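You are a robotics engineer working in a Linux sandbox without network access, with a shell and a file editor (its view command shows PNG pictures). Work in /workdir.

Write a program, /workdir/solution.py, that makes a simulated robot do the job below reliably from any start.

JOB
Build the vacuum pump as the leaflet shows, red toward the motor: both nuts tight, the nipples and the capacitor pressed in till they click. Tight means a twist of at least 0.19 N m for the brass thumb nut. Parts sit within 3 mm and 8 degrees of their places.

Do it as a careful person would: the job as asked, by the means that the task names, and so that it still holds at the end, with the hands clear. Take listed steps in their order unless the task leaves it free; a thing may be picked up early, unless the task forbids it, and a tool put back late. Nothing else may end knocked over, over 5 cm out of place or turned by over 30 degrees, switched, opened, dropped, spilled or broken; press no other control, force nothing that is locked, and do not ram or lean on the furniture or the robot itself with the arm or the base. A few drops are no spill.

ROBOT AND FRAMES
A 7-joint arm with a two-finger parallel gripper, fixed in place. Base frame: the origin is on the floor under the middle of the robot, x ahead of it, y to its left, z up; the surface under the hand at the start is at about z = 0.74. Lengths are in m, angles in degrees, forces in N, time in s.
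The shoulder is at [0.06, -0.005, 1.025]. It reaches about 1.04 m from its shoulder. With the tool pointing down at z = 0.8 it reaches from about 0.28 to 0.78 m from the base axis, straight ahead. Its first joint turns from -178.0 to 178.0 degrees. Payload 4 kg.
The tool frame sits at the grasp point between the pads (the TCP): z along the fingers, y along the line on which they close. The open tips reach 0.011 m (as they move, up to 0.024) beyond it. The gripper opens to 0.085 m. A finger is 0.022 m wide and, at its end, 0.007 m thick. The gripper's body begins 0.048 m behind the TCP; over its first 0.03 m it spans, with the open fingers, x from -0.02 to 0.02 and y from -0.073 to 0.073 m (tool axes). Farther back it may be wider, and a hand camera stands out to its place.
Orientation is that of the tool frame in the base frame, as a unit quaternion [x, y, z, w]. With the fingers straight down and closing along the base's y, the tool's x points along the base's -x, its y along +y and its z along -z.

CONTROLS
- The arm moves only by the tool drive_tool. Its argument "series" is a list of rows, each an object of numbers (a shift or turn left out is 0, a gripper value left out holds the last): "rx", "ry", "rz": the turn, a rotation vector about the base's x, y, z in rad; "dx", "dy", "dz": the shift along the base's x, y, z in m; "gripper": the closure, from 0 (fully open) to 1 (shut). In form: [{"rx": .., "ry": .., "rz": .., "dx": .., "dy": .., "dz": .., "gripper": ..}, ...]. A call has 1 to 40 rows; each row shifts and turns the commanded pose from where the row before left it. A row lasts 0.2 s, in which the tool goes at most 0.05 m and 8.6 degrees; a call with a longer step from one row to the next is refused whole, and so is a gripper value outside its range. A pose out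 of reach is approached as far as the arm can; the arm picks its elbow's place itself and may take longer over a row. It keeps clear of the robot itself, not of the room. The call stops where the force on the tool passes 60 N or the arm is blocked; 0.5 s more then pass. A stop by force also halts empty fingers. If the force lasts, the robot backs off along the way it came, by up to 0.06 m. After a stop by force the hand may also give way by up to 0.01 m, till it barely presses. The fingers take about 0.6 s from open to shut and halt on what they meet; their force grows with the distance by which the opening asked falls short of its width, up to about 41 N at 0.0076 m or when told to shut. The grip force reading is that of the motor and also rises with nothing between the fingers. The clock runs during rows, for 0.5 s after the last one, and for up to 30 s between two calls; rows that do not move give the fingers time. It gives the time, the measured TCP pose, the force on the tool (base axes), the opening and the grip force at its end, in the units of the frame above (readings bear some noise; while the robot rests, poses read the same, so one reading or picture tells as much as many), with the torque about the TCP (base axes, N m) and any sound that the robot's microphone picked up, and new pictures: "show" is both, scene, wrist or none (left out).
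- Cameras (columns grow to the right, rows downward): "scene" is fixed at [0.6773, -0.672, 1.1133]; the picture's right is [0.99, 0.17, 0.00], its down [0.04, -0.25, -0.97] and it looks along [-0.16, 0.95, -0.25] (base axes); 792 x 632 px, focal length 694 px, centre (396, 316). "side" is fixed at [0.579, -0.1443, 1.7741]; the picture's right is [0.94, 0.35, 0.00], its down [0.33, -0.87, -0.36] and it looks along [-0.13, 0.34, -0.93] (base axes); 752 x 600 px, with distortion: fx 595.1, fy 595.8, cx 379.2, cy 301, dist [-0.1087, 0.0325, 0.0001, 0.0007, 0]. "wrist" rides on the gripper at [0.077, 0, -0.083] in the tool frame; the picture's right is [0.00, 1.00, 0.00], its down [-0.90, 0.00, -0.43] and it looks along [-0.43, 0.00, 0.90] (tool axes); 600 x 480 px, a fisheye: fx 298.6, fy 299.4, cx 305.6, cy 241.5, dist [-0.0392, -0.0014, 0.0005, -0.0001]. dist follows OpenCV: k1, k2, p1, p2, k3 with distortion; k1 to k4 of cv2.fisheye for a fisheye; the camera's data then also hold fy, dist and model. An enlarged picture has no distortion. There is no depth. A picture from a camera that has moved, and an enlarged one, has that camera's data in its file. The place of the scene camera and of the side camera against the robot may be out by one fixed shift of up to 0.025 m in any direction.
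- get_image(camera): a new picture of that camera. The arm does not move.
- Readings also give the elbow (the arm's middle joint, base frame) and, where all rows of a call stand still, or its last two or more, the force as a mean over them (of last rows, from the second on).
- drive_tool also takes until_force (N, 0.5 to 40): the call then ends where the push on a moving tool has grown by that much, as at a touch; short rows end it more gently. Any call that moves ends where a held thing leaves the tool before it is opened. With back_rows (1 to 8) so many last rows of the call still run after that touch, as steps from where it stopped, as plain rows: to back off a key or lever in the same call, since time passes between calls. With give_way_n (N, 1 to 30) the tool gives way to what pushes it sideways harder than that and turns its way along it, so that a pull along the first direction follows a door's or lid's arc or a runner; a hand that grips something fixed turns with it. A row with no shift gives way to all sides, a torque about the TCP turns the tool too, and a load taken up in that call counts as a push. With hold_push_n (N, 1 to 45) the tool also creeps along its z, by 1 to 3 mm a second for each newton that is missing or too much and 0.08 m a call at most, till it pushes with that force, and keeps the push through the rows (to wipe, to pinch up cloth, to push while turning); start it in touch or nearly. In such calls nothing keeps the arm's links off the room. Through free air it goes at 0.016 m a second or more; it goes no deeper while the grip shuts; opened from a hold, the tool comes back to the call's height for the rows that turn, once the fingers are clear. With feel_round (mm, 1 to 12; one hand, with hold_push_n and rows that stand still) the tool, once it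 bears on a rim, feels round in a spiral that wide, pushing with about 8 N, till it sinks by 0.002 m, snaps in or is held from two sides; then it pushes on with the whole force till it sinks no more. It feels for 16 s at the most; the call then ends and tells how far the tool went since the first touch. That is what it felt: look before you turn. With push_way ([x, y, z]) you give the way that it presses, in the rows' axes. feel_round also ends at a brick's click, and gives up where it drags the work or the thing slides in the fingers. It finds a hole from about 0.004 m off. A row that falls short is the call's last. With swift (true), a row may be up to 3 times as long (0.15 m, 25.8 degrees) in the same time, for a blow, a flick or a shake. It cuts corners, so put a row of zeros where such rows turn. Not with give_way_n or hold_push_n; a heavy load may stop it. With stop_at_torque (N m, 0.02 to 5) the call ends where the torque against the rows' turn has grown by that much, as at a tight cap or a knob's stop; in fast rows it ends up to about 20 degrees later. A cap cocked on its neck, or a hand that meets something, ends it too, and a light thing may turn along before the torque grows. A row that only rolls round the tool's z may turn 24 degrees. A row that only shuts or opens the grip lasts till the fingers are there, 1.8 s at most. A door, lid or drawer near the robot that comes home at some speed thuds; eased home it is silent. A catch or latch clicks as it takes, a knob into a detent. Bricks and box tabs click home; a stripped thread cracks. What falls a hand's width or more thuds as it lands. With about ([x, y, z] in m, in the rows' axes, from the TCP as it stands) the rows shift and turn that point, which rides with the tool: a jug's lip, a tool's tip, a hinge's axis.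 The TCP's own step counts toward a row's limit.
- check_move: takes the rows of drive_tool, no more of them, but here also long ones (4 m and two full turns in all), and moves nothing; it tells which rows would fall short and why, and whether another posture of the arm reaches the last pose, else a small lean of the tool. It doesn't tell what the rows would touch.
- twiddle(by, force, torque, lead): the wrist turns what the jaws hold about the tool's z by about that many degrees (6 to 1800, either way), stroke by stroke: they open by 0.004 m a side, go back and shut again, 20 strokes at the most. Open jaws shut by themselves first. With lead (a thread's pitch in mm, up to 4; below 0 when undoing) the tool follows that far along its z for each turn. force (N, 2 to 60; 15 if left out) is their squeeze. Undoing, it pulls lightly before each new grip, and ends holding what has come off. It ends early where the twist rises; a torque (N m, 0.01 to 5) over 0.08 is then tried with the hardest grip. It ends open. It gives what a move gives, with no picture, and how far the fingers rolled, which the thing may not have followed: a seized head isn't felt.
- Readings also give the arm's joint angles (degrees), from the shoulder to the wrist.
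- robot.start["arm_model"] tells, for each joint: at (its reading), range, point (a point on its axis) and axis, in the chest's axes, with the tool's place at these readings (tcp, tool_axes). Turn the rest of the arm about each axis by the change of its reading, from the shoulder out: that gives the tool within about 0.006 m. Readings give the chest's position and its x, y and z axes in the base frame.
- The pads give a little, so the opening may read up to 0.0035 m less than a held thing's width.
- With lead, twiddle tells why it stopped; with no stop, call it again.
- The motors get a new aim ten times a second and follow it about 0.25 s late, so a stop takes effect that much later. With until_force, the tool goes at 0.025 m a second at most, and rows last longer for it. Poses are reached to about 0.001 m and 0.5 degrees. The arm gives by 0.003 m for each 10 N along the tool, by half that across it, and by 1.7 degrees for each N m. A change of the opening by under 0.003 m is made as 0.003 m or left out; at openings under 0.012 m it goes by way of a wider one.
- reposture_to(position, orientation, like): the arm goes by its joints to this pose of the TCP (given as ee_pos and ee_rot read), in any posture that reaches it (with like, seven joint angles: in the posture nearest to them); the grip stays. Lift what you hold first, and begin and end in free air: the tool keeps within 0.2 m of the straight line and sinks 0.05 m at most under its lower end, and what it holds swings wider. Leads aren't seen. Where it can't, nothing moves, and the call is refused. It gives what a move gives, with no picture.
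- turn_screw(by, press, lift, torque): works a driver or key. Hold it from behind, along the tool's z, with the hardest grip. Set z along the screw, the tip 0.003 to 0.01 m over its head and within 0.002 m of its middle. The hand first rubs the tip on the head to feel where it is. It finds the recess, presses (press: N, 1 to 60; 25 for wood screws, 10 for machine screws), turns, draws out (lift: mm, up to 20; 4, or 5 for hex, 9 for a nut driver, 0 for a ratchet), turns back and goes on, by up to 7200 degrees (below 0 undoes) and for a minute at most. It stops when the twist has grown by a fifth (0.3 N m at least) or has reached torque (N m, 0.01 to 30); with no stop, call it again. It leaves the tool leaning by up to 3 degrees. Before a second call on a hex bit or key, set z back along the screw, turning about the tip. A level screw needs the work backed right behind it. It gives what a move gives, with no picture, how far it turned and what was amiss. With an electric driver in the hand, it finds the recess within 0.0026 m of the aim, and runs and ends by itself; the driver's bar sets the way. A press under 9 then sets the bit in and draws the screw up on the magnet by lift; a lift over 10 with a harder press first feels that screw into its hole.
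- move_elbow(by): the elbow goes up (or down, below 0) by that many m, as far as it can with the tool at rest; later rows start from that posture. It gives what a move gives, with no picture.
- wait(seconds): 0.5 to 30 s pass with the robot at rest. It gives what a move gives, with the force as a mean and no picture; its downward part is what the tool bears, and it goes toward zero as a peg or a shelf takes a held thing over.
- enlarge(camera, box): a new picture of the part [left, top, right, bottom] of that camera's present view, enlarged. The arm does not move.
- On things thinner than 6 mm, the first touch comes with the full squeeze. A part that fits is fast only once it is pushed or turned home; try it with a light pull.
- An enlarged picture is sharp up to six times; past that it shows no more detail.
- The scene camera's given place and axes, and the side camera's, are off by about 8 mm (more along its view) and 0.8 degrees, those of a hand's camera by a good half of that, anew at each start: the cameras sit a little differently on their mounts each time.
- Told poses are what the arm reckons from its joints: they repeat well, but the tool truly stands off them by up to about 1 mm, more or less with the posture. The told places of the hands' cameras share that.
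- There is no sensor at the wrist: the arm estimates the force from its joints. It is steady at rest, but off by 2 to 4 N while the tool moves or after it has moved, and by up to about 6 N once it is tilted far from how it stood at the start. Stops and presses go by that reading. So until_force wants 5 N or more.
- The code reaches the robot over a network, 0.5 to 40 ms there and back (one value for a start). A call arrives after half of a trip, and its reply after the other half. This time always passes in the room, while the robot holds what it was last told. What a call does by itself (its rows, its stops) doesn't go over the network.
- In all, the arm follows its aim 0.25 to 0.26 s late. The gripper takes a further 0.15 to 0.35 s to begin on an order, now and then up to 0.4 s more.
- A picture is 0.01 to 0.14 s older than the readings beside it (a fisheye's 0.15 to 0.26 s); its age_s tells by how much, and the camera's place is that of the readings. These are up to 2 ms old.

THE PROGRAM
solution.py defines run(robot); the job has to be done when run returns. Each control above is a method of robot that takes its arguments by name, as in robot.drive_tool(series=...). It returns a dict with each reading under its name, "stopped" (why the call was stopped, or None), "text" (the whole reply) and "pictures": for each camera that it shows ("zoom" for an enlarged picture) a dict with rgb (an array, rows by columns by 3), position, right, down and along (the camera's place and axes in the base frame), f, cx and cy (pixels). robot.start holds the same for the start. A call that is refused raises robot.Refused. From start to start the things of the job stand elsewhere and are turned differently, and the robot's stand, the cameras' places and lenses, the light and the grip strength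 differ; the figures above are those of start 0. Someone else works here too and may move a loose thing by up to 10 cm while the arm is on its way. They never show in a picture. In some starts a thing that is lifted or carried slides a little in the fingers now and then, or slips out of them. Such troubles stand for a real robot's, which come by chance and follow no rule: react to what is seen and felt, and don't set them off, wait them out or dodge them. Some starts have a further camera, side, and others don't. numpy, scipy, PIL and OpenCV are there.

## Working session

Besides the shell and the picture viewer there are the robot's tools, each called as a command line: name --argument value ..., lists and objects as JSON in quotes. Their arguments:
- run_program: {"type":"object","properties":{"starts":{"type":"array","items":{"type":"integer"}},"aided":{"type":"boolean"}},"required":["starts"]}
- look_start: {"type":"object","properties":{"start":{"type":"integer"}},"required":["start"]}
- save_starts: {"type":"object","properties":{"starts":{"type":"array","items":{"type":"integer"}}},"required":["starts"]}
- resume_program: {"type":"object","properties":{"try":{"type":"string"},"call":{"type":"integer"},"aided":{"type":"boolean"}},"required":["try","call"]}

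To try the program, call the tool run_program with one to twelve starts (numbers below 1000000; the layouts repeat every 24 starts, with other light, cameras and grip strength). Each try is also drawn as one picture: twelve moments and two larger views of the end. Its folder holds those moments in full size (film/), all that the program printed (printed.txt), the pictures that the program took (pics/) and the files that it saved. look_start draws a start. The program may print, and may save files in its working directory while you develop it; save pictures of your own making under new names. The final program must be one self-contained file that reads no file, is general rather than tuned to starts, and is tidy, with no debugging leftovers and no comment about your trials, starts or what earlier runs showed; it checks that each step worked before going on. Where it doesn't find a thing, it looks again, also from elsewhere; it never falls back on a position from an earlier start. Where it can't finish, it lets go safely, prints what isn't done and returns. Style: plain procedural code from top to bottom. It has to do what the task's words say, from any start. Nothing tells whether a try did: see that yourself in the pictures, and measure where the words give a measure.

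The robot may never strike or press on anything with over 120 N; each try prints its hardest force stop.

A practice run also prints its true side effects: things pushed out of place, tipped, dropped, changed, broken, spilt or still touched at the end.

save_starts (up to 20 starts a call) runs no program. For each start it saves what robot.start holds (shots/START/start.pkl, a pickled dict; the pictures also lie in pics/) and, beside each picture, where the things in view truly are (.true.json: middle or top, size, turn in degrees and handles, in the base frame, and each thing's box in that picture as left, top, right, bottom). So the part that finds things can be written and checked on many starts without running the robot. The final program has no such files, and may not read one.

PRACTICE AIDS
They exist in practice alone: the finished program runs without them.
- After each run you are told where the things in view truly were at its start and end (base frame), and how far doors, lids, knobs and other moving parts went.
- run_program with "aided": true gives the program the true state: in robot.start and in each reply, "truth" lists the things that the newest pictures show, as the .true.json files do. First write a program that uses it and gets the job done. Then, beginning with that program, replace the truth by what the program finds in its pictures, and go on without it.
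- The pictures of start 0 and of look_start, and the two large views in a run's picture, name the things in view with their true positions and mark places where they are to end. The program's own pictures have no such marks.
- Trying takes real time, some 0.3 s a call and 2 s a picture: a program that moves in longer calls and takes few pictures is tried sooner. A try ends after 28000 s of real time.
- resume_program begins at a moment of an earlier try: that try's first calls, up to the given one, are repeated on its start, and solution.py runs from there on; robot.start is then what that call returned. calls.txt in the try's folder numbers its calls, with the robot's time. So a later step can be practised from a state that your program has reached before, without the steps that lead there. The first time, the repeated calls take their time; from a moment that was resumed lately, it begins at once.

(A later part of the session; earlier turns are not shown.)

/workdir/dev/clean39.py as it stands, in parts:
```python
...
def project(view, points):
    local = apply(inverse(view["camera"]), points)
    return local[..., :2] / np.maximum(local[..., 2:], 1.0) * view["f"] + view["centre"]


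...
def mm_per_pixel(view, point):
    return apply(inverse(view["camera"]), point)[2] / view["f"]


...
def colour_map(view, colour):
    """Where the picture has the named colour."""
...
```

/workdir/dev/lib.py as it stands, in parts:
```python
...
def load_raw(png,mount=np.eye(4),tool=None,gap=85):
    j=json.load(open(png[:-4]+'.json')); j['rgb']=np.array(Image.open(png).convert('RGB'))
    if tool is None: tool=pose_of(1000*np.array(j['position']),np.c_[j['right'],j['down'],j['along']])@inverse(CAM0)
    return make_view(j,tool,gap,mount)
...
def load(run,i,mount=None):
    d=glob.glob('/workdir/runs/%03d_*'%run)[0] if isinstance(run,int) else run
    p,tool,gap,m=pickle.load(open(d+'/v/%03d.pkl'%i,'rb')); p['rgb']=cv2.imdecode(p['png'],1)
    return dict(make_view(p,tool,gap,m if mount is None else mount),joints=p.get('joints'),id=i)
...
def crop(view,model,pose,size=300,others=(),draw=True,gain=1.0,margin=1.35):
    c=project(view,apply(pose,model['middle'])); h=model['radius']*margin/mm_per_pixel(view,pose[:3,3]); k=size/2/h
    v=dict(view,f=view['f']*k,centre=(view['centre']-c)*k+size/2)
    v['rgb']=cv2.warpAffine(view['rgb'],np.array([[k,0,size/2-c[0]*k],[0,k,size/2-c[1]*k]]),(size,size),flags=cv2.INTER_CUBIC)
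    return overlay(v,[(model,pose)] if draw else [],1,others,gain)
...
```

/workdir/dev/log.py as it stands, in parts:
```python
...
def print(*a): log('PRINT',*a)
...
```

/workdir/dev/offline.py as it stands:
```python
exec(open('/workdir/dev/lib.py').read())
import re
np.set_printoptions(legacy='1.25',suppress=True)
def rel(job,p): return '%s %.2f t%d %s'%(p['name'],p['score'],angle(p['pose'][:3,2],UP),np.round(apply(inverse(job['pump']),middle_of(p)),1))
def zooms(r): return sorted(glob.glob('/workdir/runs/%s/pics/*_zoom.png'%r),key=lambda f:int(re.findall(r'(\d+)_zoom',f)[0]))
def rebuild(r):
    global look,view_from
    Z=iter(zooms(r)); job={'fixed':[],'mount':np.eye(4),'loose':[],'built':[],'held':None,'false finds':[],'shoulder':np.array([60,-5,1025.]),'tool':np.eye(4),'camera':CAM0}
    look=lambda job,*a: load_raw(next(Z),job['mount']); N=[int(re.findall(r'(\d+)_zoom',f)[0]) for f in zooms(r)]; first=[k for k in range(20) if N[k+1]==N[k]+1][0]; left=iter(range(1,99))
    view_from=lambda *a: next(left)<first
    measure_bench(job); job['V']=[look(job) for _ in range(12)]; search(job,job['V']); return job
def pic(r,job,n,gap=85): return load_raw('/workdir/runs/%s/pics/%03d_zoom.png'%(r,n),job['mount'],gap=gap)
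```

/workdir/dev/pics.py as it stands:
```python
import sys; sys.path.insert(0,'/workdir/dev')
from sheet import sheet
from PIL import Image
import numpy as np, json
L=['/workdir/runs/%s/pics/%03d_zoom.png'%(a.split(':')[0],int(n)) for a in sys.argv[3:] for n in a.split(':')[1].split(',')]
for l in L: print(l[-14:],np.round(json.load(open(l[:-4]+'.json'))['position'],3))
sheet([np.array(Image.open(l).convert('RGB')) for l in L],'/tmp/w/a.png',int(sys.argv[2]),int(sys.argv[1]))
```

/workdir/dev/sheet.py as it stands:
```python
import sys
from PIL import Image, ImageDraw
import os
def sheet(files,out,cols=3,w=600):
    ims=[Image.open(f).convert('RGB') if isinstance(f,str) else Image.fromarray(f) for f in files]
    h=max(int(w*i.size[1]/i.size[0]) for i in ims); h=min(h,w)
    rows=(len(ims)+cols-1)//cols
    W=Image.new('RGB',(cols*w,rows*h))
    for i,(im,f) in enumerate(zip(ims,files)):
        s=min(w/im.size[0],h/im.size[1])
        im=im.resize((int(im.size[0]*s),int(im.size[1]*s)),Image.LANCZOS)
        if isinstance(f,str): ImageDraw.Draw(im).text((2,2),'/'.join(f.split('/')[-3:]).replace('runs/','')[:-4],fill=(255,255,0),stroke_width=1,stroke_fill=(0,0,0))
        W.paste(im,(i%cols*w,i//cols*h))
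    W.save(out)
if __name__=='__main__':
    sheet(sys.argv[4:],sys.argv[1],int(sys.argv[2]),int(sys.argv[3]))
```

run_program --starts '[303,305,306,307,308,309]'

```text
start 303: the program ran to its end; ended at 1227 s after 642 calls; force stops 0; side effects: none; picture: runs/040_start303/film.png
truly, at the start (base frame, m): piston middle [0.526, 0.307, 0.759], turned -90.0 degrees; diaphragm middle [0.681, 0.391, 0.763], turned -64.0 degrees; chamber plate middle [0.531, 0.472, 0.756], turned -90.0 degrees; valve plate middle [0.412, 0.49, 0.755], turned -126.0 degrees; red valve middle [0.451, 0.277, 0.757], turned -90.0 degrees; blue valve middle [0.503, 0.224, 0.757], turned -143.0 degrees; pump gasket middle [0.636, 0.342, 0.759], turned -90.0 degrees; pump head middle [0.677, -0.057, 0.76], turned -35.0 degrees; steel collar middle [0.426, 0.231, 0.754], turned -173.0 degrees; steel collar middle [0.696, -0.134, 0.754], turned -81.0 degrees; brass thumb nut middle [0.476, 0.058, 0.757], turned -74.0 degrees; brass thumb nut middle [0.518, -0.195, 0.757], turned -14.0 degrees; red hose nipple middle [0.542, -0.072, 0.758], turned 105.0 degrees; blue hose nipple middle [0.396, -0.176, 0.758], turned -154.0 degrees; motor capacitor middle [0.592, -0.096, 0.762], turned 10.0 degrees; pump body middle [0.586, 0.157, 0.809], turned -90.0 degrees
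truly, at the end (base frame, m): piston middle [0.571, 0.122, 0.797], turned -30.0 degrees; diaphragm middle [0.571, 0.123, 0.813], turned -90.0 degrees; chamber plate middle [0.571, 0.122, 0.815], turned -89.0 degrees; valve plate middle [0.572, 0.122, 0.826], turned -90.0 degrees; red valve middle [0.572, 0.135, 0.832], turned -31.0 degrees; blue valve middle [0.571, 0.11, 0.832], turned -82.0 degrees; pump gasket middle [0.571, 0.122, 0.832], turned -90.0 degrees; pump head middle [0.572, 0.122, 0.844], turned -90.0 degrees; steel collar middle [0.571, 0.162, 0.851], turned -113.0 degrees; steel collar middle [0.572, 0.083, 0.851], turned 23.0 degrees; brass thumb nut middle [0.571, 0.161, 0.862], turned -19.0 degrees; brass thumb nut middle [0.571, 0.083, 0.862], turned 42.0 degrees; red hose nipple middle [0.572, 0.134, 0.863], turned -55.0 degrees; blue hose nipple middle [0.572, 0.109, 0.863], turned -15.0 degrees; motor capacitor middle [0.623, 0.206, 0.784], turned -125.0 degrees; pump body middle [0.586, 0.157, 0.809], turned -90.0 degrees
diaphragm: it is no longer where it was
The pump is built.

start 305: the program ran to its end; ended at 1261 s after 638 calls; force stops 0; side effects: none; picture: runs/040_start305/film.png
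truly, at the start (base frame, m): piston middle [0.397, 0.227, 0.759], turned 82.0 degrees; diaphragm middle [0.315, 0.356, 0.757], turned 163.0 degrees; chamber plate middle [0.378, 0.579, 0.754], turned -61.0 degrees; valve plate middle [0.208, 0.475, 0.755], turned -122.0 degrees; red valve middle [0.432, 0.172, 0.757], turned -13.0 degrees; blue valve middle [0.279, 0.261, 0.757], turned 141.0 degrees; pump gasket middle [0.385, 0.444, 0.759], turned -45.0 degrees; pump head middle [0.664, 0.172, 0.76], turned -45.0 degrees; steel collar middle [0.554, 0.33, 0.754], turned 156.0 degrees; steel collar middle [0.689, -0.024, 0.754], turned -105.0 degrees; brass thumb nut middle [0.523, 0.148, 0.757], turned -83.0 degrees; brass thumb nut middle [0.7, 0.038, 0.757], turned 61.0 degrees; red hose nipple middle [0.647, 0.051, 0.758], turned 8.0 degrees; blue hose nipple middle [0.542, -0.008, 0.758], turned 102.0 degrees; motor capacitor middle [0.617, 0.076, 0.762], turned 52.0 degrees
truly, at the end (base frame, m): piston middle [0.494, 0.242, 0.797], turned 22.0 degrees; diaphragm middle [0.494, 0.243, 0.813], turned 135.0 degrees; chamber plate middle [0.495, 0.242, 0.815], turned 134.0 degrees; valve plate middle [0.495, 0.242, 0.826], turned 135.0 degrees; red valve middle [0.486, 0.25, 0.832], turned -103.0 degrees; blue valve middle [0.504, 0.232, 0.832], turned 51.0 degrees; pump gasket middle [0.494, 0.242, 0.832], turned 135.0 degrees; pump head middle [0.495, 0.242, 0.844], turned -45.0 degrees; steel collar middle [0.466, 0.27, 0.851], turned 79.0 degrees; steel collar middle [0.522, 0.214, 0.851], turned -160.0 degrees; brass thumb nut middle [0.467, 0.27, 0.862], turned -142.0 degrees; brass thumb nut middle [0.522, 0.215, 0.862], turned -51.0 degrees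; red hose nipple middle [0.486, 0.251, 0.863], turned -114.0 degrees; blue hose nipple middle [0.504, 0.233, 0.863], turned -155.0 degrees; motor capacitor middle [0.472, 0.339, 0.784], turned -66.0 degrees; pump body middle [0.48, 0.278, 0.809], turned -45.0 degrees
The pump is built.

start 306: the program ran to its end; ended at 1438 s after 760 calls; force stops 0; side effects: none; picture: runs/040_start306/film.png
truly, at the start (base frame, m): piston middle [0.394, 0.22, 0.759], turned -153.0 degrees; diaphragm middle [0.443, 0.528, 0.763], turned 132.0 degrees; chamber plate middle [0.192, 0.47, 0.756], turned 46.0 degrees; valve plate middle [0.273, 0.245, 0.75], turned 129.0 degrees; red valve middle [0.418, 0.268, 0.757], turned 69.0 degrees; blue valve middle [0.32, 0.349, 0.757], turned 57.0 degrees; pump gasket middle [0.42, 0.479, 0.759], turned -45.0 degrees; pump head middle [0.612, -0.038, 0.76], turned 179.0 degrees; steel collar middle [0.56, 0.181, 0.754], turned -98.0 degrees; steel collar middle [0.677, 0.145, 0.754], turned -47.0 degrees; brass thumb nut middle [0.59, 0.109, 0.757], turned -29.0 degrees; brass thumb nut middle [0.717, 0.218, 0.757], turned -70.0 degrees; red hose nipple middle [0.793, 0.184, 0.758], turned -21.0 degrees; blue hose nipple middle [0.785, 0.113, 0.758], turned 144.0 degrees; motor capacitor middle [0.737, 0.024, 0.763], turned 78.0 degrees
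truly, at the end (base frame, m): piston middle [0.53, 0.278, 0.797], turned 132.0 degrees; diaphragm middle [0.53, 0.278, 0.813], turned -45.0 degrees; chamber plate middle [0.53, 0.278, 0.815], turned -46.0 degrees; valve plate middle [0.53, 0.278, 0.826], turned -45.0 degrees; red valve middle [0.521, 0.287, 0.832], turned -6.0 degrees; blue valve middle [0.538, 0.269, 0.832], turned -48.0 degrees; pump gasket middle [0.53, 0.278, 0.832], turned 135.0 degrees; pump head middle [0.53, 0.278, 0.844], turned -46.0 degrees; steel collar middle [0.502, 0.306, 0.851], turned 170.0 degrees; steel collar middle [0.558, 0.25, 0.851], turned -115.0 degrees; brass thumb nut middle [0.502, 0.306, 0.862], turned -140.0 degrees; brass thumb nut middle [0.557, 0.25, 0.862], turned 174.0 degrees; red hose nipple middle [0.521, 0.287, 0.863], turned -169.0 degrees; blue hose nipple middle [0.538, 0.269, 0.863], turned 61.0 degrees; motor capacitor middle [0.508, 0.374, 0.784], turned -78.0 degrees; pump body middle [0.516, 0.313, 0.809], turned -45.0 degrees
blue nipple: the fingers did not get round it
blue nipple: it slipped out of the fingers
The pump is built.

start 307: the program ran to its end; ended at 1199 s after 641 calls; force stops 0; side effects: none; picture: runs/040_start307/film.png
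truly, at the start (base frame, m): piston middle [0.367, 0.306, 0.759], turned -45.0 degrees; diaphragm middle [0.344, 0.588, 0.757], turned -144.0 degrees; chamber plate middle [0.233, 0.301, 0.756], turned 67.0 degrees; valve plate middle [0.467, 0.098, 0.755], turned -10.0 degrees; red valve middle [0.36, 0.245, 0.757], turned 165.0 degrees; blue valve middle [0.402, 0.238, 0.757], turned 154.0 degrees; pump gasket middle [0.42, 0.409, 0.759], turned -45.0 degrees; pump head middle [0.607, 0.018, 0.76], turned 45.0 degrees; steel collar middle [0.356, 0.124, 0.754], turned -29.0 degrees; steel collar middle [0.568, -0.066, 0.754], turned -78.0 degrees; brass thumb nut middle [0.673, 0.25, 0.757], turned -113.0 degrees; brass thumb nut middle [0.687, -0.049, 0.757], turned -177.0 degrees; red hose nipple middle [0.602, -0.108, 0.758], turned 98.0 degrees; blue hose nipple middle [0.748, 0.092, 0.758], turned 57.0 degrees; motor capacitor middle [0.674, 0.097, 0.762], turned -152.0 degrees; pump body middle [0.515, 0.243, 0.809], turned -45.0 degrees
truly, at the end (base frame, m): piston middle [0.53, 0.207, 0.797], turned -135.0 degrees; diaphragm middle [0.53, 0.207, 0.813], turned 135.0 degrees; chamber plate middle [0.53, 0.207, 0.815], turned -45.0 degrees; valve plate middle [0.53, 0.206, 0.826], turned -45.0 degrees; red valve middle [0.521, 0.215, 0.832], turned 75.0 degrees; blue valve middle [0.539, 0.197, 0.832], turned 80.0 degrees; pump gasket middle [0.53, 0.207, 0.832], turned 135.0 degrees; pump head middle [0.53, 0.207, 0.844], turned -45.0 degrees; steel collar middle [0.502, 0.234, 0.851], turned -105.0 degrees; steel collar middle [0.558, 0.179, 0.851], turned -119.0 degrees; brass thumb nut middle [0.502, 0.235, 0.862], turned 118.0 degrees; brass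 thumb nut middle [0.557, 0.18, 0.862], turned 77.0 degrees; red hose nipple middle [0.521, 0.215, 0.863], turned -170.0 degrees; blue hose nipple middle [0.539, 0.198, 0.863], turned -122.0 degrees; motor capacitor middle [0.507, 0.303, 0.785], turned -100.0 degrees; pump body middle [0.516, 0.243, 0.809], turned -45.0 degrees
head: it is no longer where it was
The pump is built.

start 308: the program ran to its end; ended at 1591 s after 872 calls; force stops 0; side effects: none; picture: runs/040_start308/film.png
truly, at the start (base frame, m): piston middle [0.455, 0.238, 0.759], turned 26.0 degrees; diaphragm middle [0.409, 0.551, 0.764], turned 7.0 degrees; chamber plate middle [0.255, 0.592, 0.756], turned 39.0 degrees; valve plate middle [0.266, 0.301, 0.755], turned -26.0 degrees; red valve middle [0.38, 0.3, 0.757], turned 62.0 degrees; blue valve middle [0.399, 0.389, 0.757], turned -168.0 degrees; pump gasket middle [0.42, 0.479, 0.759], turned -45.0 degrees; pump head middle [0.727, 0.232, 0.76], turned 53.0 degrees; steel collar middle [0.807, 0.04, 0.754], turned 45.0 degrees; steel collar middle [0.656, -0.042, 0.754], turned -7.0 degrees; brass thumb nut middle [0.538, 0.45, 0.757], turned 35.0 degrees; brass thumb nut middle [0.613, 0.091, 0.757], turned 69.0 degrees; red hose nipple middle [0.796, 0.123, 0.758], turned 54.0 degrees; blue hose nipple middle [0.668, 0.083, 0.758], turned -64.0 degrees; motor capacitor middle [0.595, -0.001, 0.762], turned 149.0 degrees
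truly, at the end (base frame, m): piston middle [0.53, 0.278, 0.797], turned 165.0 degrees; diaphragm middle [0.529, 0.278, 0.813], turned -45.0 degrees; chamber plate middle [0.53, 0.277, 0.815], turned -45.0 degrees; valve plate middle [0.53, 0.278, 0.826], turned -45.0 degrees; red valve middle [0.521, 0.287, 0.832], turned -27.0 degrees; blue valve middle [0.539, 0.269, 0.832], turned 130.0 degrees; pump gasket middle [0.529, 0.277, 0.832], turned 135.0 degrees; pump head middle [0.53, 0.278, 0.844], turned -45.0 degrees; steel collar middle [0.557, 0.25, 0.851], turned 0.0 degrees; steel collar middle [0.503, 0.306, 0.851], turned -112.0 degrees; brass thumb nut middle [0.557, 0.25, 0.862], turned -113.0 degrees; brass thumb nut middle [0.502, 0.306, 0.862], turned -53.0 degrees; red hose nipple middle [0.521, 0.287, 0.863], turned -122.0 degrees; blue hose nipple middle [0.539, 0.269, 0.863], turned -148.0 degrees; motor capacitor middle [0.507, 0.374, 0.784], turned -96.0 degrees; pump body middle [0.516, 0.313, 0.809], turned -45.0 degrees
piston: it slipped out of the fingers
piston: it has left its place
collar: it slipped out of the fingers
collar: it slipped out of the fingers
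The pump is built.

start 309: the program ran to its end; ended at 1220 s after 627 calls; force stops 0; side effects: none; picture: runs/040_start309/film.png
truly, at the start (base frame, m): piston middle [0.332, 0.412, 0.759], turned -45.0 degrees; diaphragm middle [0.324, 0.502, 0.764], turned -136.0 degrees; chamber plate middle [0.162, 0.524, 0.756], turned -111.0 degrees; valve plate middle [0.242, 0.378, 0.755], turned 98.0 degrees; red valve middle [0.354, 0.38, 0.757], turned -56.0 degrees; blue valve middle [0.321, 0.314, 0.757], turned 77.0 degrees; pump gasket middle [0.385, 0.515, 0.759], turned -46.0 degrees; pump head middle [0.561, 0.1, 0.76], turned -107.0 degrees; steel collar middle [0.573, -0.02, 0.754], turned 138.0 degrees; steel collar middle [0.73, 0.157, 0.754], turned 139.0 degrees; brass thumb nut middle [0.531, 0.449, 0.757], turned 69.0 degrees; brass thumb nut middle [0.664, 0.161, 0.757], turned -77.0 degrees; red hose nipple middle [0.61, 0.027, 0.758], turned 110.0 degrees; blue hose nipple middle [0.759, 0.22, 0.758], turned 109.0 degrees; motor capacitor middle [0.625, -0.025, 0.762], turned 21.0 degrees
truly, at the end (base frame, m): piston middle [0.495, 0.313, 0.797], turned -148.0 degrees; diaphragm middle [0.495, 0.313, 0.813], turned 135.0 degrees; chamber plate middle [0.495, 0.313, 0.815], turned 135.0 degrees; valve plate middle [0.495, 0.313, 0.826], turned -45.0 degrees; red valve middle [0.485, 0.322, 0.832], turned -116.0 degrees; blue valve middle [0.504, 0.305, 0.832], turned -13.0 degrees; pump gasket middle [0.495, 0.313, 0.832], turned 135.0 degrees; pump head middle [0.495, 0.313, 0.844], turned -45.0 degrees; steel collar middle [0.522, 0.285, 0.851], turned 93.0 degrees; steel collar middle [0.467, 0.34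, 0.851], turned 76.0 degrees; brass thumb nut middle [0.467, 0.341, 0.862], turned -66.0 degrees; brass thumb nut middle [0.522, 0.286, 0.862], turned 156.0 degrees; red hose nipple middle [0.486, 0.321, 0.863], turned -149.0 degrees; blue hose nipple middle [0.504, 0.304, 0.863], turned -124.0 degrees; motor capacitor middle [0.472, 0.409, 0.784], turned -67.0 degrees; pump body middle [0.481, 0.349, 0.809], turned -45.0 degrees
The pump is built.
```

```bash
cd /workdir && head -5 runs/040_start308/calls.txt | cut -c1-250; grep -n -i -E "twiddle|click|snap|thud" runs/040_start308/calls.txt | cut -c1-260 | head -30; python3 -c "
from PIL import Image
print(Image.open('runs/040_start308/film.png').size, Image.open('runs/040_start308/film/00_0s.png').size)"; ls runs/040_start308/pics | head -5;  ls runs/040_start308/pics | wc -l
```

```text
1 7.9 s reposture_to
2 8.9 s wait
3 8.9 s enlarge
4 13.7 s drive_tool
5 14.7 s wait
636:636 967.1 s twiddle
637:637 1038.9 s twiddle
638:638 1103.6 s twiddle
675:675 1205.8 s twiddle
676:676 1265.2 s twiddle
677:677 1331.6 s twiddle
(1280, 1000) (640, 400)
000_scene.json
000_scene.png
000_side.json
000_side.png
000_wrist.json
416
```

View /workdir/runs/040_start308/film.png

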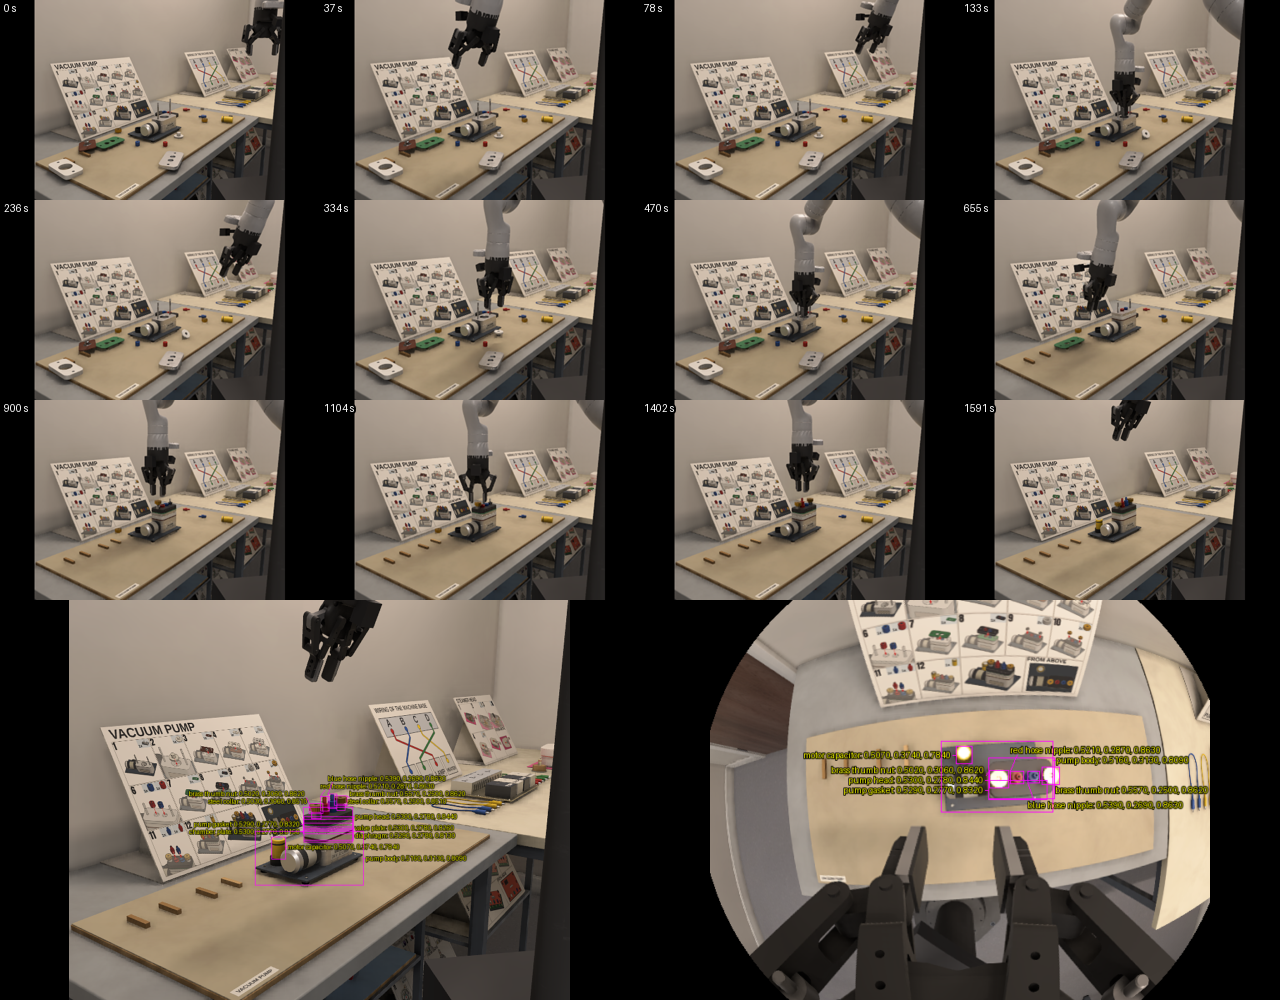

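```bash
cd /workdir && cat > /tmp/w/t9.py <<'EOF'
exec(open('/workdir/dev/offline.py').read())
P={'039_start296':(571,109),'039_start297':(610,268),'039_start298':(610,198),'039_start299':(468,268),'039_start300':(539,340),'039_start302':(622,60),
'040_start303':(571,110),'040_start305':(504,232),'040_start306':(538,269),'040_start307':(539,197),'040_start308':(539,269),'040_start309':(504,305)}
A=[];B=[]
for r,(x,y) in P.items():
    p=np.array([x,y,832.]); Z=zooms(r); hit=None
    for k,f in enumerate(Z):
        j=json.load(open(f[:-4]+'.json')); R=np.c_[j['right'],j['down'],j['along']]; l=(p-1000*np.array(j['position']))@R
        w=Image.open(f).size[0]; u=l[:2]/l[2]*j['f']+(j['cx'],j['cy'])
        off=np.linalg.norm(u-w/2)*l[2]/j['f']; half=w/2*l[2]/j['f']
        if off<7 and 25<half<36 and hit is None: hit=k
    v=load_raw(Z[hit+1]); 
    c=project(v,p[None])[0]; s=50/mm_per_pixel(v,p)
    im=Image.open(Z[hit+1]).convert('RGB').crop((c[0]-s,c[1]-s,c[0]+s,c[1]+s))
    print(r,Z[hit+1][-12:]); A.append(np.array(im)); B.append(np.array(Image.open(Z[-1]).convert('RGB')))
sheet(A,'/tmp/w/valves.png',4,300); sheet(B,'/tmp/w/ends.png',4,360)
EOF
python3 /tmp/w/t9.py; grep -n -i "click" src/d_arm.py
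```

```text
039_start296 278_zoom.png
039_start297 097_zoom.png
039_start298 115_zoom.png
039_start299 115_zoom.png
039_start300 104_zoom.png
56:    job["clicked"] = "pop" not in heard and (job["clicked"] or "snap" in heard or "click" in heard)
138:           "mount": np.eye(4), "still": True, "clicked": False, "fixed": [], "loose": [], "built": [], "held": None,Traceback (most recent call last):
  File "/tmp/w/t9.py", line 12, in <module>
    v=load_raw(Z[hit+1]);
                 ~~~^~
TypeError: unsupported operand type(s) for +: 'NoneType' and 'int'
```

```bash
cd /workdir && grep -n -A22 "^def look(" src/*.py | cut -c1-170; cat > /tmp/w/t10.py <<'EOF'
exec(open('/workdir/dev/offline.py').read())
for r,(x,y) in {'039_start296':(571,109),'039_start302':(622,60)}.items():
    p=np.array([x,y,832.]); Z=zooms(r)
    for k,f in enumerate(Z[:110]):
        j=json.load(open(f[:-4]+'.json')); R=np.c_[j['right'],j['down'],j['along']]; l=(p-1000*np.array(j['position']))@R
        w=Image.open(f).size[0]; u=l[:2]/l[2]*j['f']+(j['cx'],j['cy'])
        off=np.linalg.norm(u-w/2)*l[2]/j['f']; half=w/2*l[2]/j['f']
        if off<25 and half<60: print(f[-12:-9],round(off,1),round(half,1),end=' | ')
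    print()
EOF
python3 /tmp/w/t10.py
```

```text
src/d_arm.py:107:def look(job, point, half):
src/d_arm.py-108-    """An enlarged picture of the hand camera that shows half mm all round a point."""
src/d_arm.py-109-    if not job["still"]:
src/d_arm.py-110-        job["still"] = True
src/d_arm.py-111-        check_held(job, call(job, "wait", seconds=0.5))
src/d_arm.py-112-    lens = job["lens"]
src/d_arm.py-113-    local = apply(inverse(job["tool"] @ job["mount"] @ job["camera"]), point)
src/d_arm.py-114-    corners = local + half * np.array([[1, 0, 0], [-1, 0, 0], [0, 1, 0], [0, -1, 0]])
src/d_arm.py-115-    pixels = fisheye_pixels(lens, corners)
src/d_arm.py-116-    size = np.array(lens["rgb"].shape[1::-1])
src/d_arm.py-117-    side = np.clip(np.ptp(pixels, axis=0).max() / 2, 50, size[1] / 2)
src/d_arm.py-118-    middle = np.clip((pixels.min(axis=0) + pixels.max(axis=0)) / 2, side, size - side)
src/d_arm.py-119-    reply = job["robot"].enlarge(camera="wrist", box=[int(v) for v in np.r_[middle - side, middle + side]])
src/d_arm.py-120-    return make_view(reply["pictures"]["zoom"], job["tool"], job["gap"], job["mount"])
src/d_arm.py-121-
src/d_arm.py-122-
src/d_arm.py-123-def fisheye_pixels(lens, local):
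src/d_arm.py-124-    theta = np.arctan2(np.linalg.norm(local[:, :2], axis=1), local[:, 2])
src/d_arm.py-125-    bent = theta * (1 + sum(k * theta ** (2 * n + 2) for n, k in enumerate(lens["dist"][:4])))
src/d_arm.py-126-    return unit(local[:, :2]) * bent[:, None] * [lens["f"], lens["fy"]] + [lens["cx"], lens["cy"]]
src/d_arm.py-127-
src/d_arm.py-128-
src/d_arm.py-129-def start_job(robot):
102 11.2 33.9 | 206 -415.2 -6.6 | 277 6.9 30.4 | 285 19.1 33.1 | 304 15.7 28.1 | 316 5.6 31.0 | 416 7.1 37.1 | 475 6.0 44.3 | 
112 11.1 34.4 | 124 24.6 33.7 | 137 24.8 33.5 | 273 9.0 30.9 | 285 18.3 33.1 | 304 17.0 28.5 | 313 8.5 31.0 | 392 11.8 37.6 | 448 11.0 44.9 | 
```

```bash
cd /workdir && sed -i 's/if off<7 and 25<half<36 and hit is None/if off<12 and 29<half<32.3 and k>55 and hit is None/' /tmp/w/t9.py && python3 /tmp/w/t9.py
```

```text
039_start296 278_zoom.png
039_start297 409_zoom.png
039_start298 310_zoom.png
039_start299 294_zoom.pngTraceback (most recent call last):
  File "/tmp/w/t9.py", line 12, in <module>
    v=load_raw(Z[hit+1]);
                 ~~~^~
TypeError: unsupported operand type(s) for +: 'NoneType' and 'int'
```

View /tmp/w/valves.png

```text
The path /tmp/w/valves.png does not exist. Please provide a valid path.
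```

View /tmp/w/ends.png

```text
The path /tmp/w/ends.png does not exist. Please provide a valid path.
```

```bash
cd /workdir && cat > /tmp/w/t9.py <<'EOF'
exec(open('/workdir/dev/offline.py').read())
P={'039_start296':(571,109),'039_start297':(610,268),'039_start298':(610,198),'039_start299':(468,268),'039_start300':(539,340),'039_start302':(622,60),
'040_start303':(571,110),'040_start305':(504,232),'040_start306':(538,269),'040_start307':(539,197),'040_start308':(539,269),'040_start309':(504,305)}
A=[];B=[]
for r,(x,y) in P.items():
    p=np.array([x,y,832.]); Z=zooms(r); N=[int(re.findall(r'(\d+)_zoom',f)[0]) for f in Z]; C=[]
    tw=[int(l.split()[0]) for l in open('/workdir/runs/%s/calls.txt'%r) if 'twiddle' in l][0]
    for k,f in enumerate(Z[:-1]):
        j=json.load(open(f[:-4]+'.json')); R=np.c_[j['right'],j['down'],j['along']]; l=(p-1000*np.array(j['position']))@R
        w=Image.open(f).size[0]; u=l[:2]/l[2]*j['f']+(j['cx'],j['cy'])
        off=np.linalg.norm(u-w/2)*l[2]/j['f']; half=w/2*l[2]/j['f']
        if 0<off<30 and 27<half<35 and N[k+1]==N[k]+1 and 200<N[k]<tw-130: C.append((k,N[k],round(off),round(half,1)))
    hit=C[-1][0]; v=load_raw(Z[hit+1])
    c=project(v,p[None])[0]; s=50/mm_per_pixel(v,p)
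    im=Image.open(Z[hit+1]).convert('RGB').crop((c[0]-s,c[1]-s,c[0]+s,c[1]+s))
    print(r,[c[1:] for c in C]); A.append(np.array(im)); B.append(np.array(Image.open(Z[-1]).convert('RGB')))
sheet(A,'/tmp/w/valves.png',4,300); sheet(B,'/tmp/w/ends.png',4,360)
EOF
python3 /tmp/w/t9.py
```

```text
039_start296 [(277, 7, 30.4), (285, 19, 33.1), (304, 16, 28.1), (316, 6, 31.0)]
039_start297 [(270, 1, 27.4)]
039_start298 [(282, 22, 28.0)]
039_start299 [(262, 24, 28.9), (281, 13, 28.2)]Traceback (most recent call last):
  File "/tmp/w/t9.py", line 13, in <module>
    hit=C[-1][0]; v=load_raw(Z[hit+1])
        ~^^^^
IndexError: list index out of range
```

```bash
cd /workdir && cat > /tmp/w/t9.py <<'EOF'
exec(open('/workdir/dev/offline.py').read())
P={'039_start296':(571,122),'039_start297':(601,277),'039_start298':(601,207),'039_start299':(460,277),'039_start300':(530,349),'039_start302':(622,72),
'040_start303':(571,122),'040_start305':(495,242),'040_start306':(530,278),'040_start307':(530,207),'040_start308':(530,278),'040_start309':(495,313)}
A=[];B=[]
for r,(x,y) in P.items():
    p=np.array([x,y,832.]); Z=zooms(r); N=[int(re.findall(r'(\d+)_zoom',f)[0]) for f in Z]
    pairs=[k for k in range(len(Z)-1) if N[k+1]==N[k]+1 and N[k]>150]
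    for i,k in enumerate(pairs):
        v=load_raw(Z[k]); g=colour_map(v,'green'); n=len(g)
        if g[n//4:3*n//4,n//4:3*n//4].mean()>0.2: break
    v=load_raw(Z[pairs[i-1]+1]); c=project(v,p[None])[0]; s=50/mm_per_pixel(v,p)
    A.append(np.array(Image.open(Z[pairs[i-1]+1]).convert('RGB').crop((c[0]-s,c[1]-s,c[0]+s,c[1]+s))))
    print(r,N[pairs[i-1]+1]); B.append(np.array(Image.open(Z[-1]).convert('RGB')))
sheet(A,'/tmp/w/valves.png',4,300); sheet(B,'/tmp/w/ends.png',4,360)
EOF
python3 /tmp/w/t9.py
```

```text
039_start296 317
039_start297 271
039_start298 310
039_start299 294
039_start300 323
039_start302 314
040_start303 311
040_start305 278
040_start306 311
040_start307 277
040_start308 474
040_start309 275
```

View /tmp/w/valves.png

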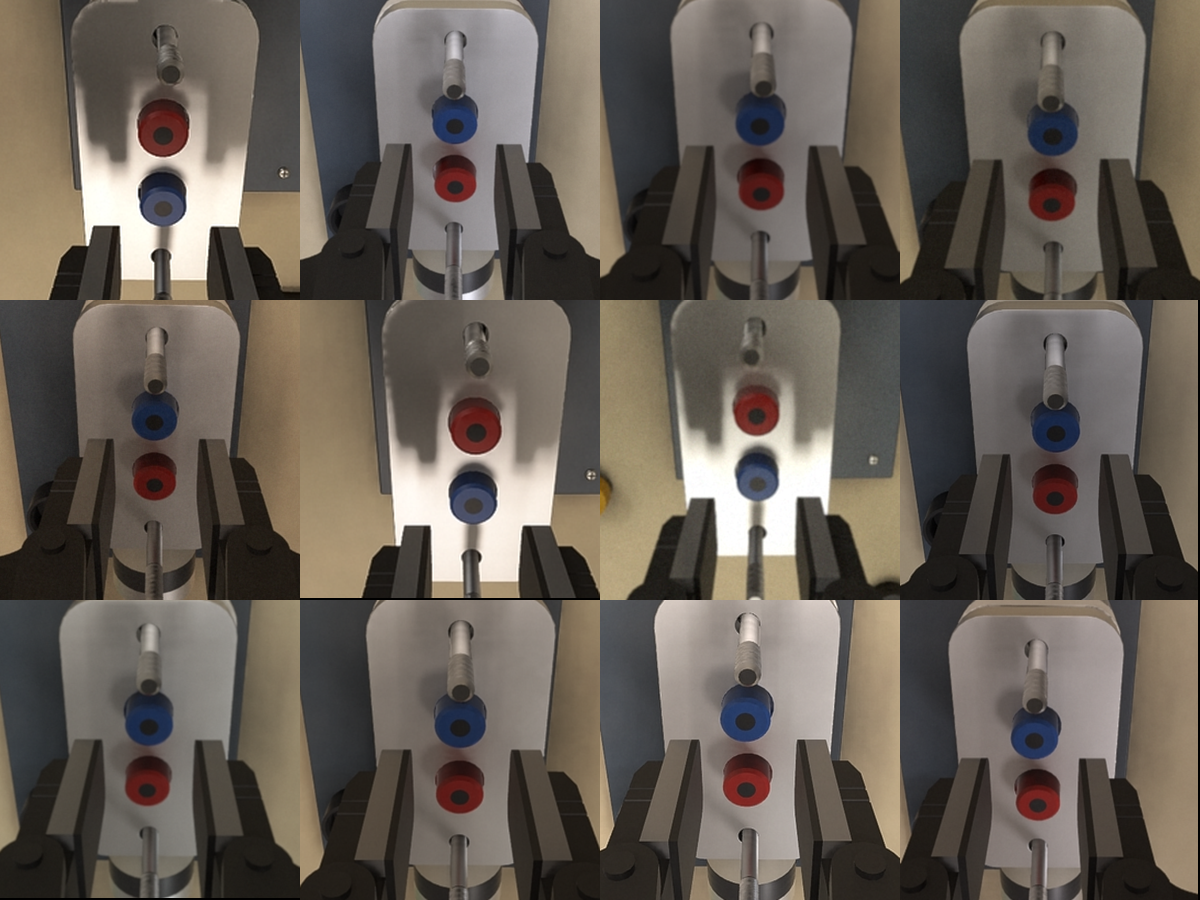

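View /tmp/w/ends.png

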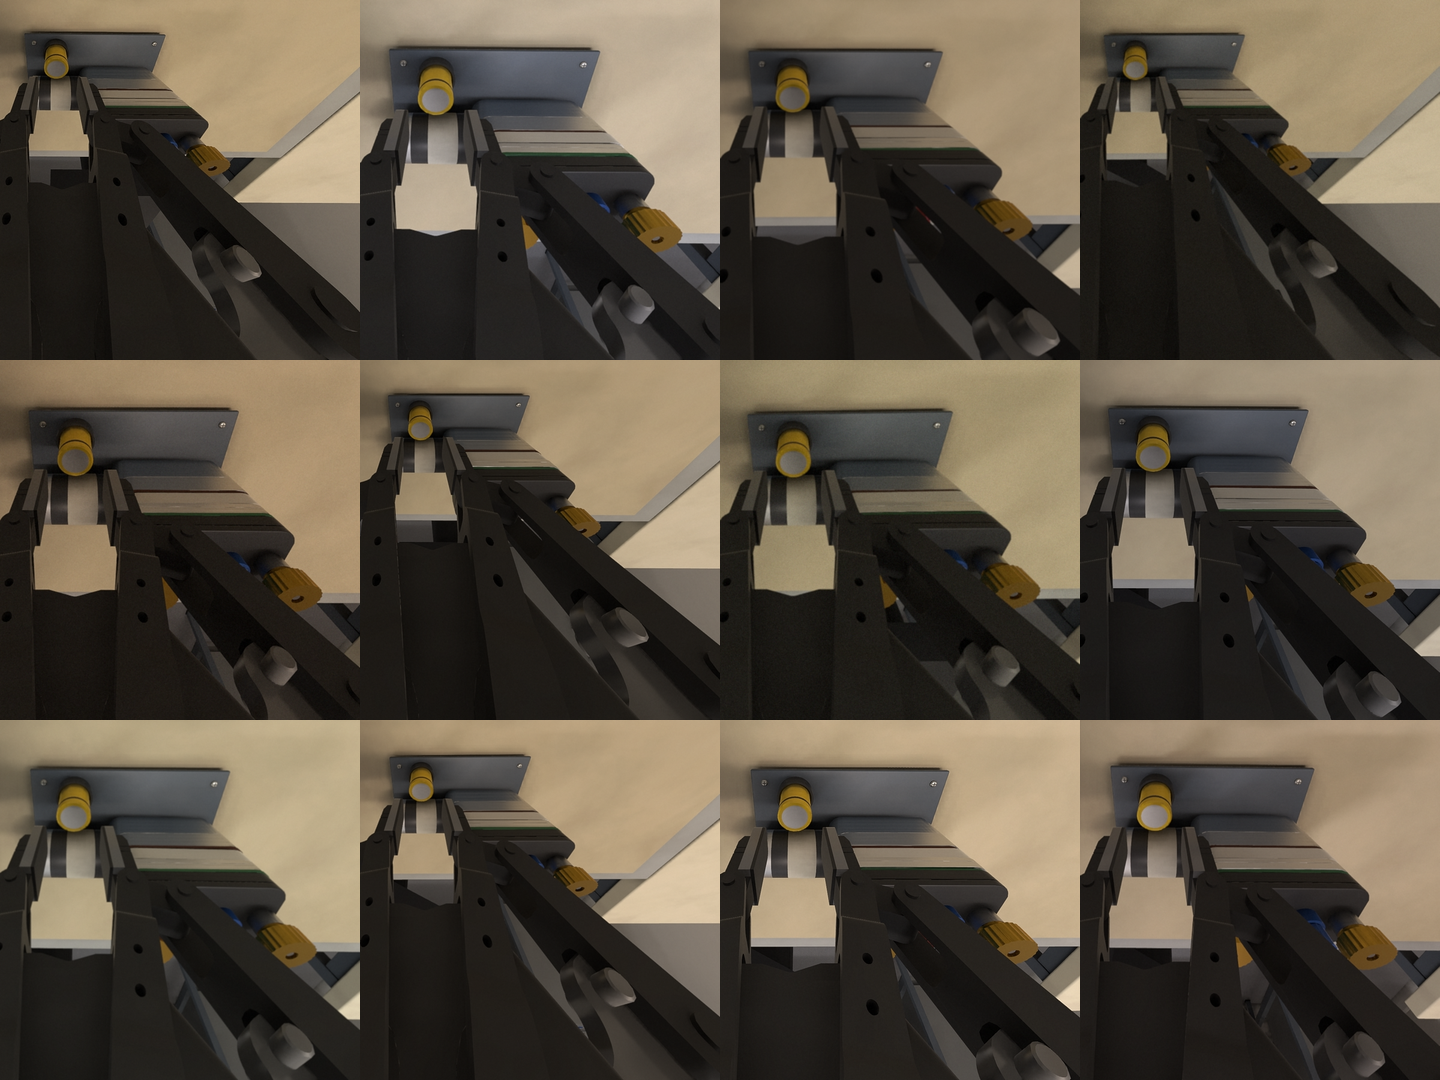

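```bash
cd /workdir && sed -n 80,215p runs/040_start308/calls.txt | awk '{printf "%s:%s:%s ", $1,$2,substr($4,1,5)}'; echo; ls runs/040_start308/pics | grep zoom.png | head -70 | cut -c1-3 | tr '\n' ' '; cat src/d_arm.py | sed -n 1,106p
```

```text
80:115.3:drive 81:117.0:drive 82:118.3:drive 83:119.6:drive 84:121.5:drive 85:123.2:drive 86:124.7:drive 87:126.4:drive 88:127.9:move_ 89:128.9:wait 90:128.9:enlar 91:128.9:enlar 92:131.1:drive 93:132.6:drive 94:133.7:drive 95:134.8:drive 96:135.9:drive 97:137.4:drive 98:138.5:drive 99:139.6:drive 100:140.7:drive 101:141.4:drive 102:142.4:wait 103:142.4:enlar 104:142.4:enlar 105:145.0:drive 106:146.3:drive 107:147.6:drive 108:148.6:wait 109:148.6:enlar 110:148.6:enlar 111:153.0:drive 112:154.0:wait 113:154.0:enlar 114:156.4:drive 115:157.4:wait 116:157.4:enlar 117:159.5:drive 118:160.5:wait 119:160.5:enlar 120:162.7:drive 121:163.7:wait 122:163.7:enlar 123:196.0:drive 124:197.0:wait 125:197.0:enlar 126:198.7:drive 127:199.7:wait 128:199.7:enlar 129:220.5:drive 130:221.5:wait 131:221.5:enlar 132:226.4:drive 133:227.9:move_ 134:228.9:wait 135:228.9:enlar 136:236.2:drive 137:237.2:wait 138:237.2:enlar 139:239.7:drive 140:240.7:wait 141:240.7:enlar 142:242.1:drive 143:243.1:wait 144:243.1:enlar 145:245.2:drive 146:246.2:wait 147:246.2:enlar 148:254.2:drive 149:255.2:wait 150:255.2:enlar 151:257.0:drive 152:258.0:wait 153:258.0:enlar 154:259.9:drive 155:261.6:drive 156:262.6:wait 157:262.6:enlar 158:263.3:drive 159:265.0:drive 160:266.8:drive 161:268.1:drive 162:273.0:drive 163:276.5:move_ 164:277.5:wait 165:277.5:enlar 166:278.4:drive 167:280.7:drive 168:281.8:drive 169:282.9:drive 170:286.9:drive 171:288.1:move_ 172:289.1:wait 173:289.1:enlar 174:290.8:drive 175:291.8:wait 176:291.8:enlar 177:295.0:drive 178:300.6:drive 179:302.5:move_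 180:303.5:wait 181:303.5:enlar 182:304.3:drive 183:306.0:drive 184:307.6:drive 185:308.9:drive 186:315.7:drive 187:316.7:wait 188:316.7:enlar 189:317.7:drive 190:320.0:drive 191:321.1:drive 192:322.2:drive 193:326.9:drive 194:327.9:wait 195:327.9:enlar 196:329.4:drive 197:330.4:wait 198:330.4:enlar 199:333.8:drive 200:339.1:drive 201:341.5:move_ 202:342.5:wait 203:342.5:enlar 204:343.3:drive 205:345.0:drive 206:346.6:drive 207:347.9:drive 208:354.5:drive 209:355.5:wait 210:355.5:enlar 211:356.4:drive 212:358.7:drive 213:359.8:drive 214:360.9:drive 215:365.1:drive 
004 008 013 017 020 024 028 031 035 038 043 048 049 054 055 059 060 066 067 073 074 080 081 086 089 094 107 108 122 123 129 130 133 137 140 143 147 150 154 158 162 165 168 171 175 178 182 191 200 203 209 217 224 227 233 241 248 251 257 264 272 275 279 288 296 299 304 312 313 321 # ---------------------------------------------------------------- the arm

def forward(job, joints):
    """The tool's pose at these joint angles, and how it changes with each of them."""
    model, chain = job["arm"], job["chest"]
    points, axes = [], []
    for point, axis, change in zip(model["point"], model["axis"], np.radians(joints - model["at"])):
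        points.append(apply(chain, point))
        axes.append(chain[:3, :3] @ axis)
        spin = cv2.Rodrigues(axis * change)[0]
        chain = chain @ pose_of(point - spin @ point, spin)
    tool = chain @ model["tool"]
    return tool, np.r_[np.cross(axes, tool[:3, 3] - points).T, 300 * np.array(axes).T]


def posture(job, tool, least_bend=18):
    """Joint angles, with the elbow up and the wrist bent down, that reach this pose with room to spare; or None."""
    way = tool[:3, 3] - WRIST * tool[:3, 2] - job["shoulder"]
    span = np.linalg.norm(way)
    if span > 729 or np.linalg.norm((way + job["shoulder"] - job["chest"][:3, 3])[:2]) < 280:
        return None
    bend = np.degrees(np.arccos((span ** 2 - UPPER_ARM ** 2 - FOREARM ** 2) / (2 * UPPER_ARM * FOREARM)))
    lift = angle(way, UP) - np.degrees(np.arcsin(FOREARM * np.sin(np.radians(bend)) / span))
    hand = inverse(turn("z", heading(way)) @ turn("y", lift + bend)) @ tool
    if angle(hand[:3, 2], UP) < least_bend or hand[0, 2] < -0.1:
        return None
    first, second, third = Rotation.from_matrix(hand[:3, :3]).as_euler("ZYZ", degrees=True)
    joints = np.array([heading(way), lift, 0, bend, -first, second, wrap(180 - third)])
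    free = [0, 1, 3, 4, 5, 6]
    for _ in range(6):
        now, rates = forward(job, joints)
        error = np.r_[tool[:3, 3] - now[:3, 3], 300 * rotation_between(now, tool)]
        if np.linalg.norm(error) < 0.5:
            low, high = job["arm"]["range"].T
            return joints if ((joints > low + 5) & (joints < high - 5)).all() else None
        joints[free] += np.degrees(np.linalg.lstsq(rates[:, free], error, rcond=None)[0])
    return None


def call(job, control, **arguments):
    """Calls one of the robot's controls and keeps its readings."""
    try:
        reply = getattr(job["robot"], control)(**arguments)
    except job["robot"].Refused as refusal:
        raise Setback(f"the robot refused a move: {refusal}") from refusal
    keep_readings(job, reply)
    return reply


def keep_readings(job, reply):
    job["tool"] = pose_of(1000 * np.array(reply["ee_pos"]), Rotation.from_quat(reply["ee_rot"]).as_matrix())
    job["gap"] = 1000 * reply["finger_gap"]
    job["force"] = np.array(reply["ft_force"])
    job["joints"] = np.array(reply["joint angles"])
    heard = str(reply.get("heard"))
    job["clicked"] = "pop" not in heard and (job["clicked"] or "snap" in heard or "click" in heard)


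def rows_between(start, end, step):
    way, spin = end[:3, 3] - start[:3, 3], rotation_between(start, end)
    count = int(np.ceil(max(np.linalg.norm(way) / step, np.linalg.norm(spin) / 0.14) - 1e-6))
    row = np.r_[way / 1000, spin] / max(count, 1)
    return [dict(zip(("dx", "dy", "dz", "rx", "ry", "rz"), row.tolist())) for _ in range(count)]


def move(job, *path, step=40.0, **options):
    """Drives the tool straight through the poses; step is the longest shift of a row. Tells if it was stopped."""
    rows = [row for start, end in zip((job["aim"],) + path, path) for row in rows_between(start, end, step)] or [{}]
    for first in range(0, len(rows), 40):
        reply = call(job, "drive_tool", series=rows[first:first + 40], **options)
        stopped = bool(reply["stopped"]) or "out of reach" in reply["text"]
        if stopped:
            break
    job["aim"], job["still"] = job["tool"] if stopped else path[-1], False
    check_held(job, reply)
    return stopped


def rise(job, height):
    """Goes straight up into free air, and reckons on from where the tool then stands."""
    move(job, raised(job["aim"], height), step=10)
    job["aim"] = job["tool"]


def feel_to(job, goal, force=7, step=3.0):
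    """Goes slowly to a pose, or until it meets something. Gives how far it stays short."""
    way = unit(goal[:3, 3] - job["aim"][:3, 3])
    stopped = move(job, goal, step=step, until_force=force)
    short = (goal[:3, 3] - job["tool"][:3, 3]) @ way
    if stopped:
        job["aim"] = pose_of(-short * way) @ goal
    return short


def open_to(job, gap):
    return call(job, "drive_tool", series=[{"gripper": float(np.clip(1 - gap / 85, 0, 1))}])


def check_held(job, reply):
    if job["held"] is not None:
        job["last held"] = job["tool"][:3, 3]
        if job["gap"] < job["held"]["least gap"] or "left the tool" in str(reply["stopped"]):
            job["held"] = None
            raise Setback("it slipped out of the fingers")
```

```bash
cd /workdir && python3 dev/pics.py 360 4 040_start308:94,107,108,122,129,133,137,140,143,147,150,154,158,162,165,168
```

```text
s/094_zoom.png [0.52  0.275 0.911]
s/107_zoom.png [0.582 0.222 0.933]
s/108_zoom.png [0.582 0.222 0.933]
s/122_zoom.png [0.582 0.222 0.937]
s/129_zoom.png [0.582 0.222 0.933]
s/133_zoom.png [0.528 0.151 1.097]
s/137_zoom.png [0.416 0.341 1.096]
s/140_zoom.png [0.546 0.417 1.091]
s/143_zoom.png [0.659 0.229 1.092]
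s/147_zoom.png [0.514 0.177 0.978]
s/150_zoom.png [0.445 0.299 0.977]
s/154_zoom.png [0.505 0.252 0.968]
s/158_zoom.png [0.327 0.265 0.949]
s/162_zoom.png [0.442 0.092 1.098]
s/165_zoom.png [0.388 0.313 1.102]
s/168_zoom.png [0.467 0.358 1.091]
```

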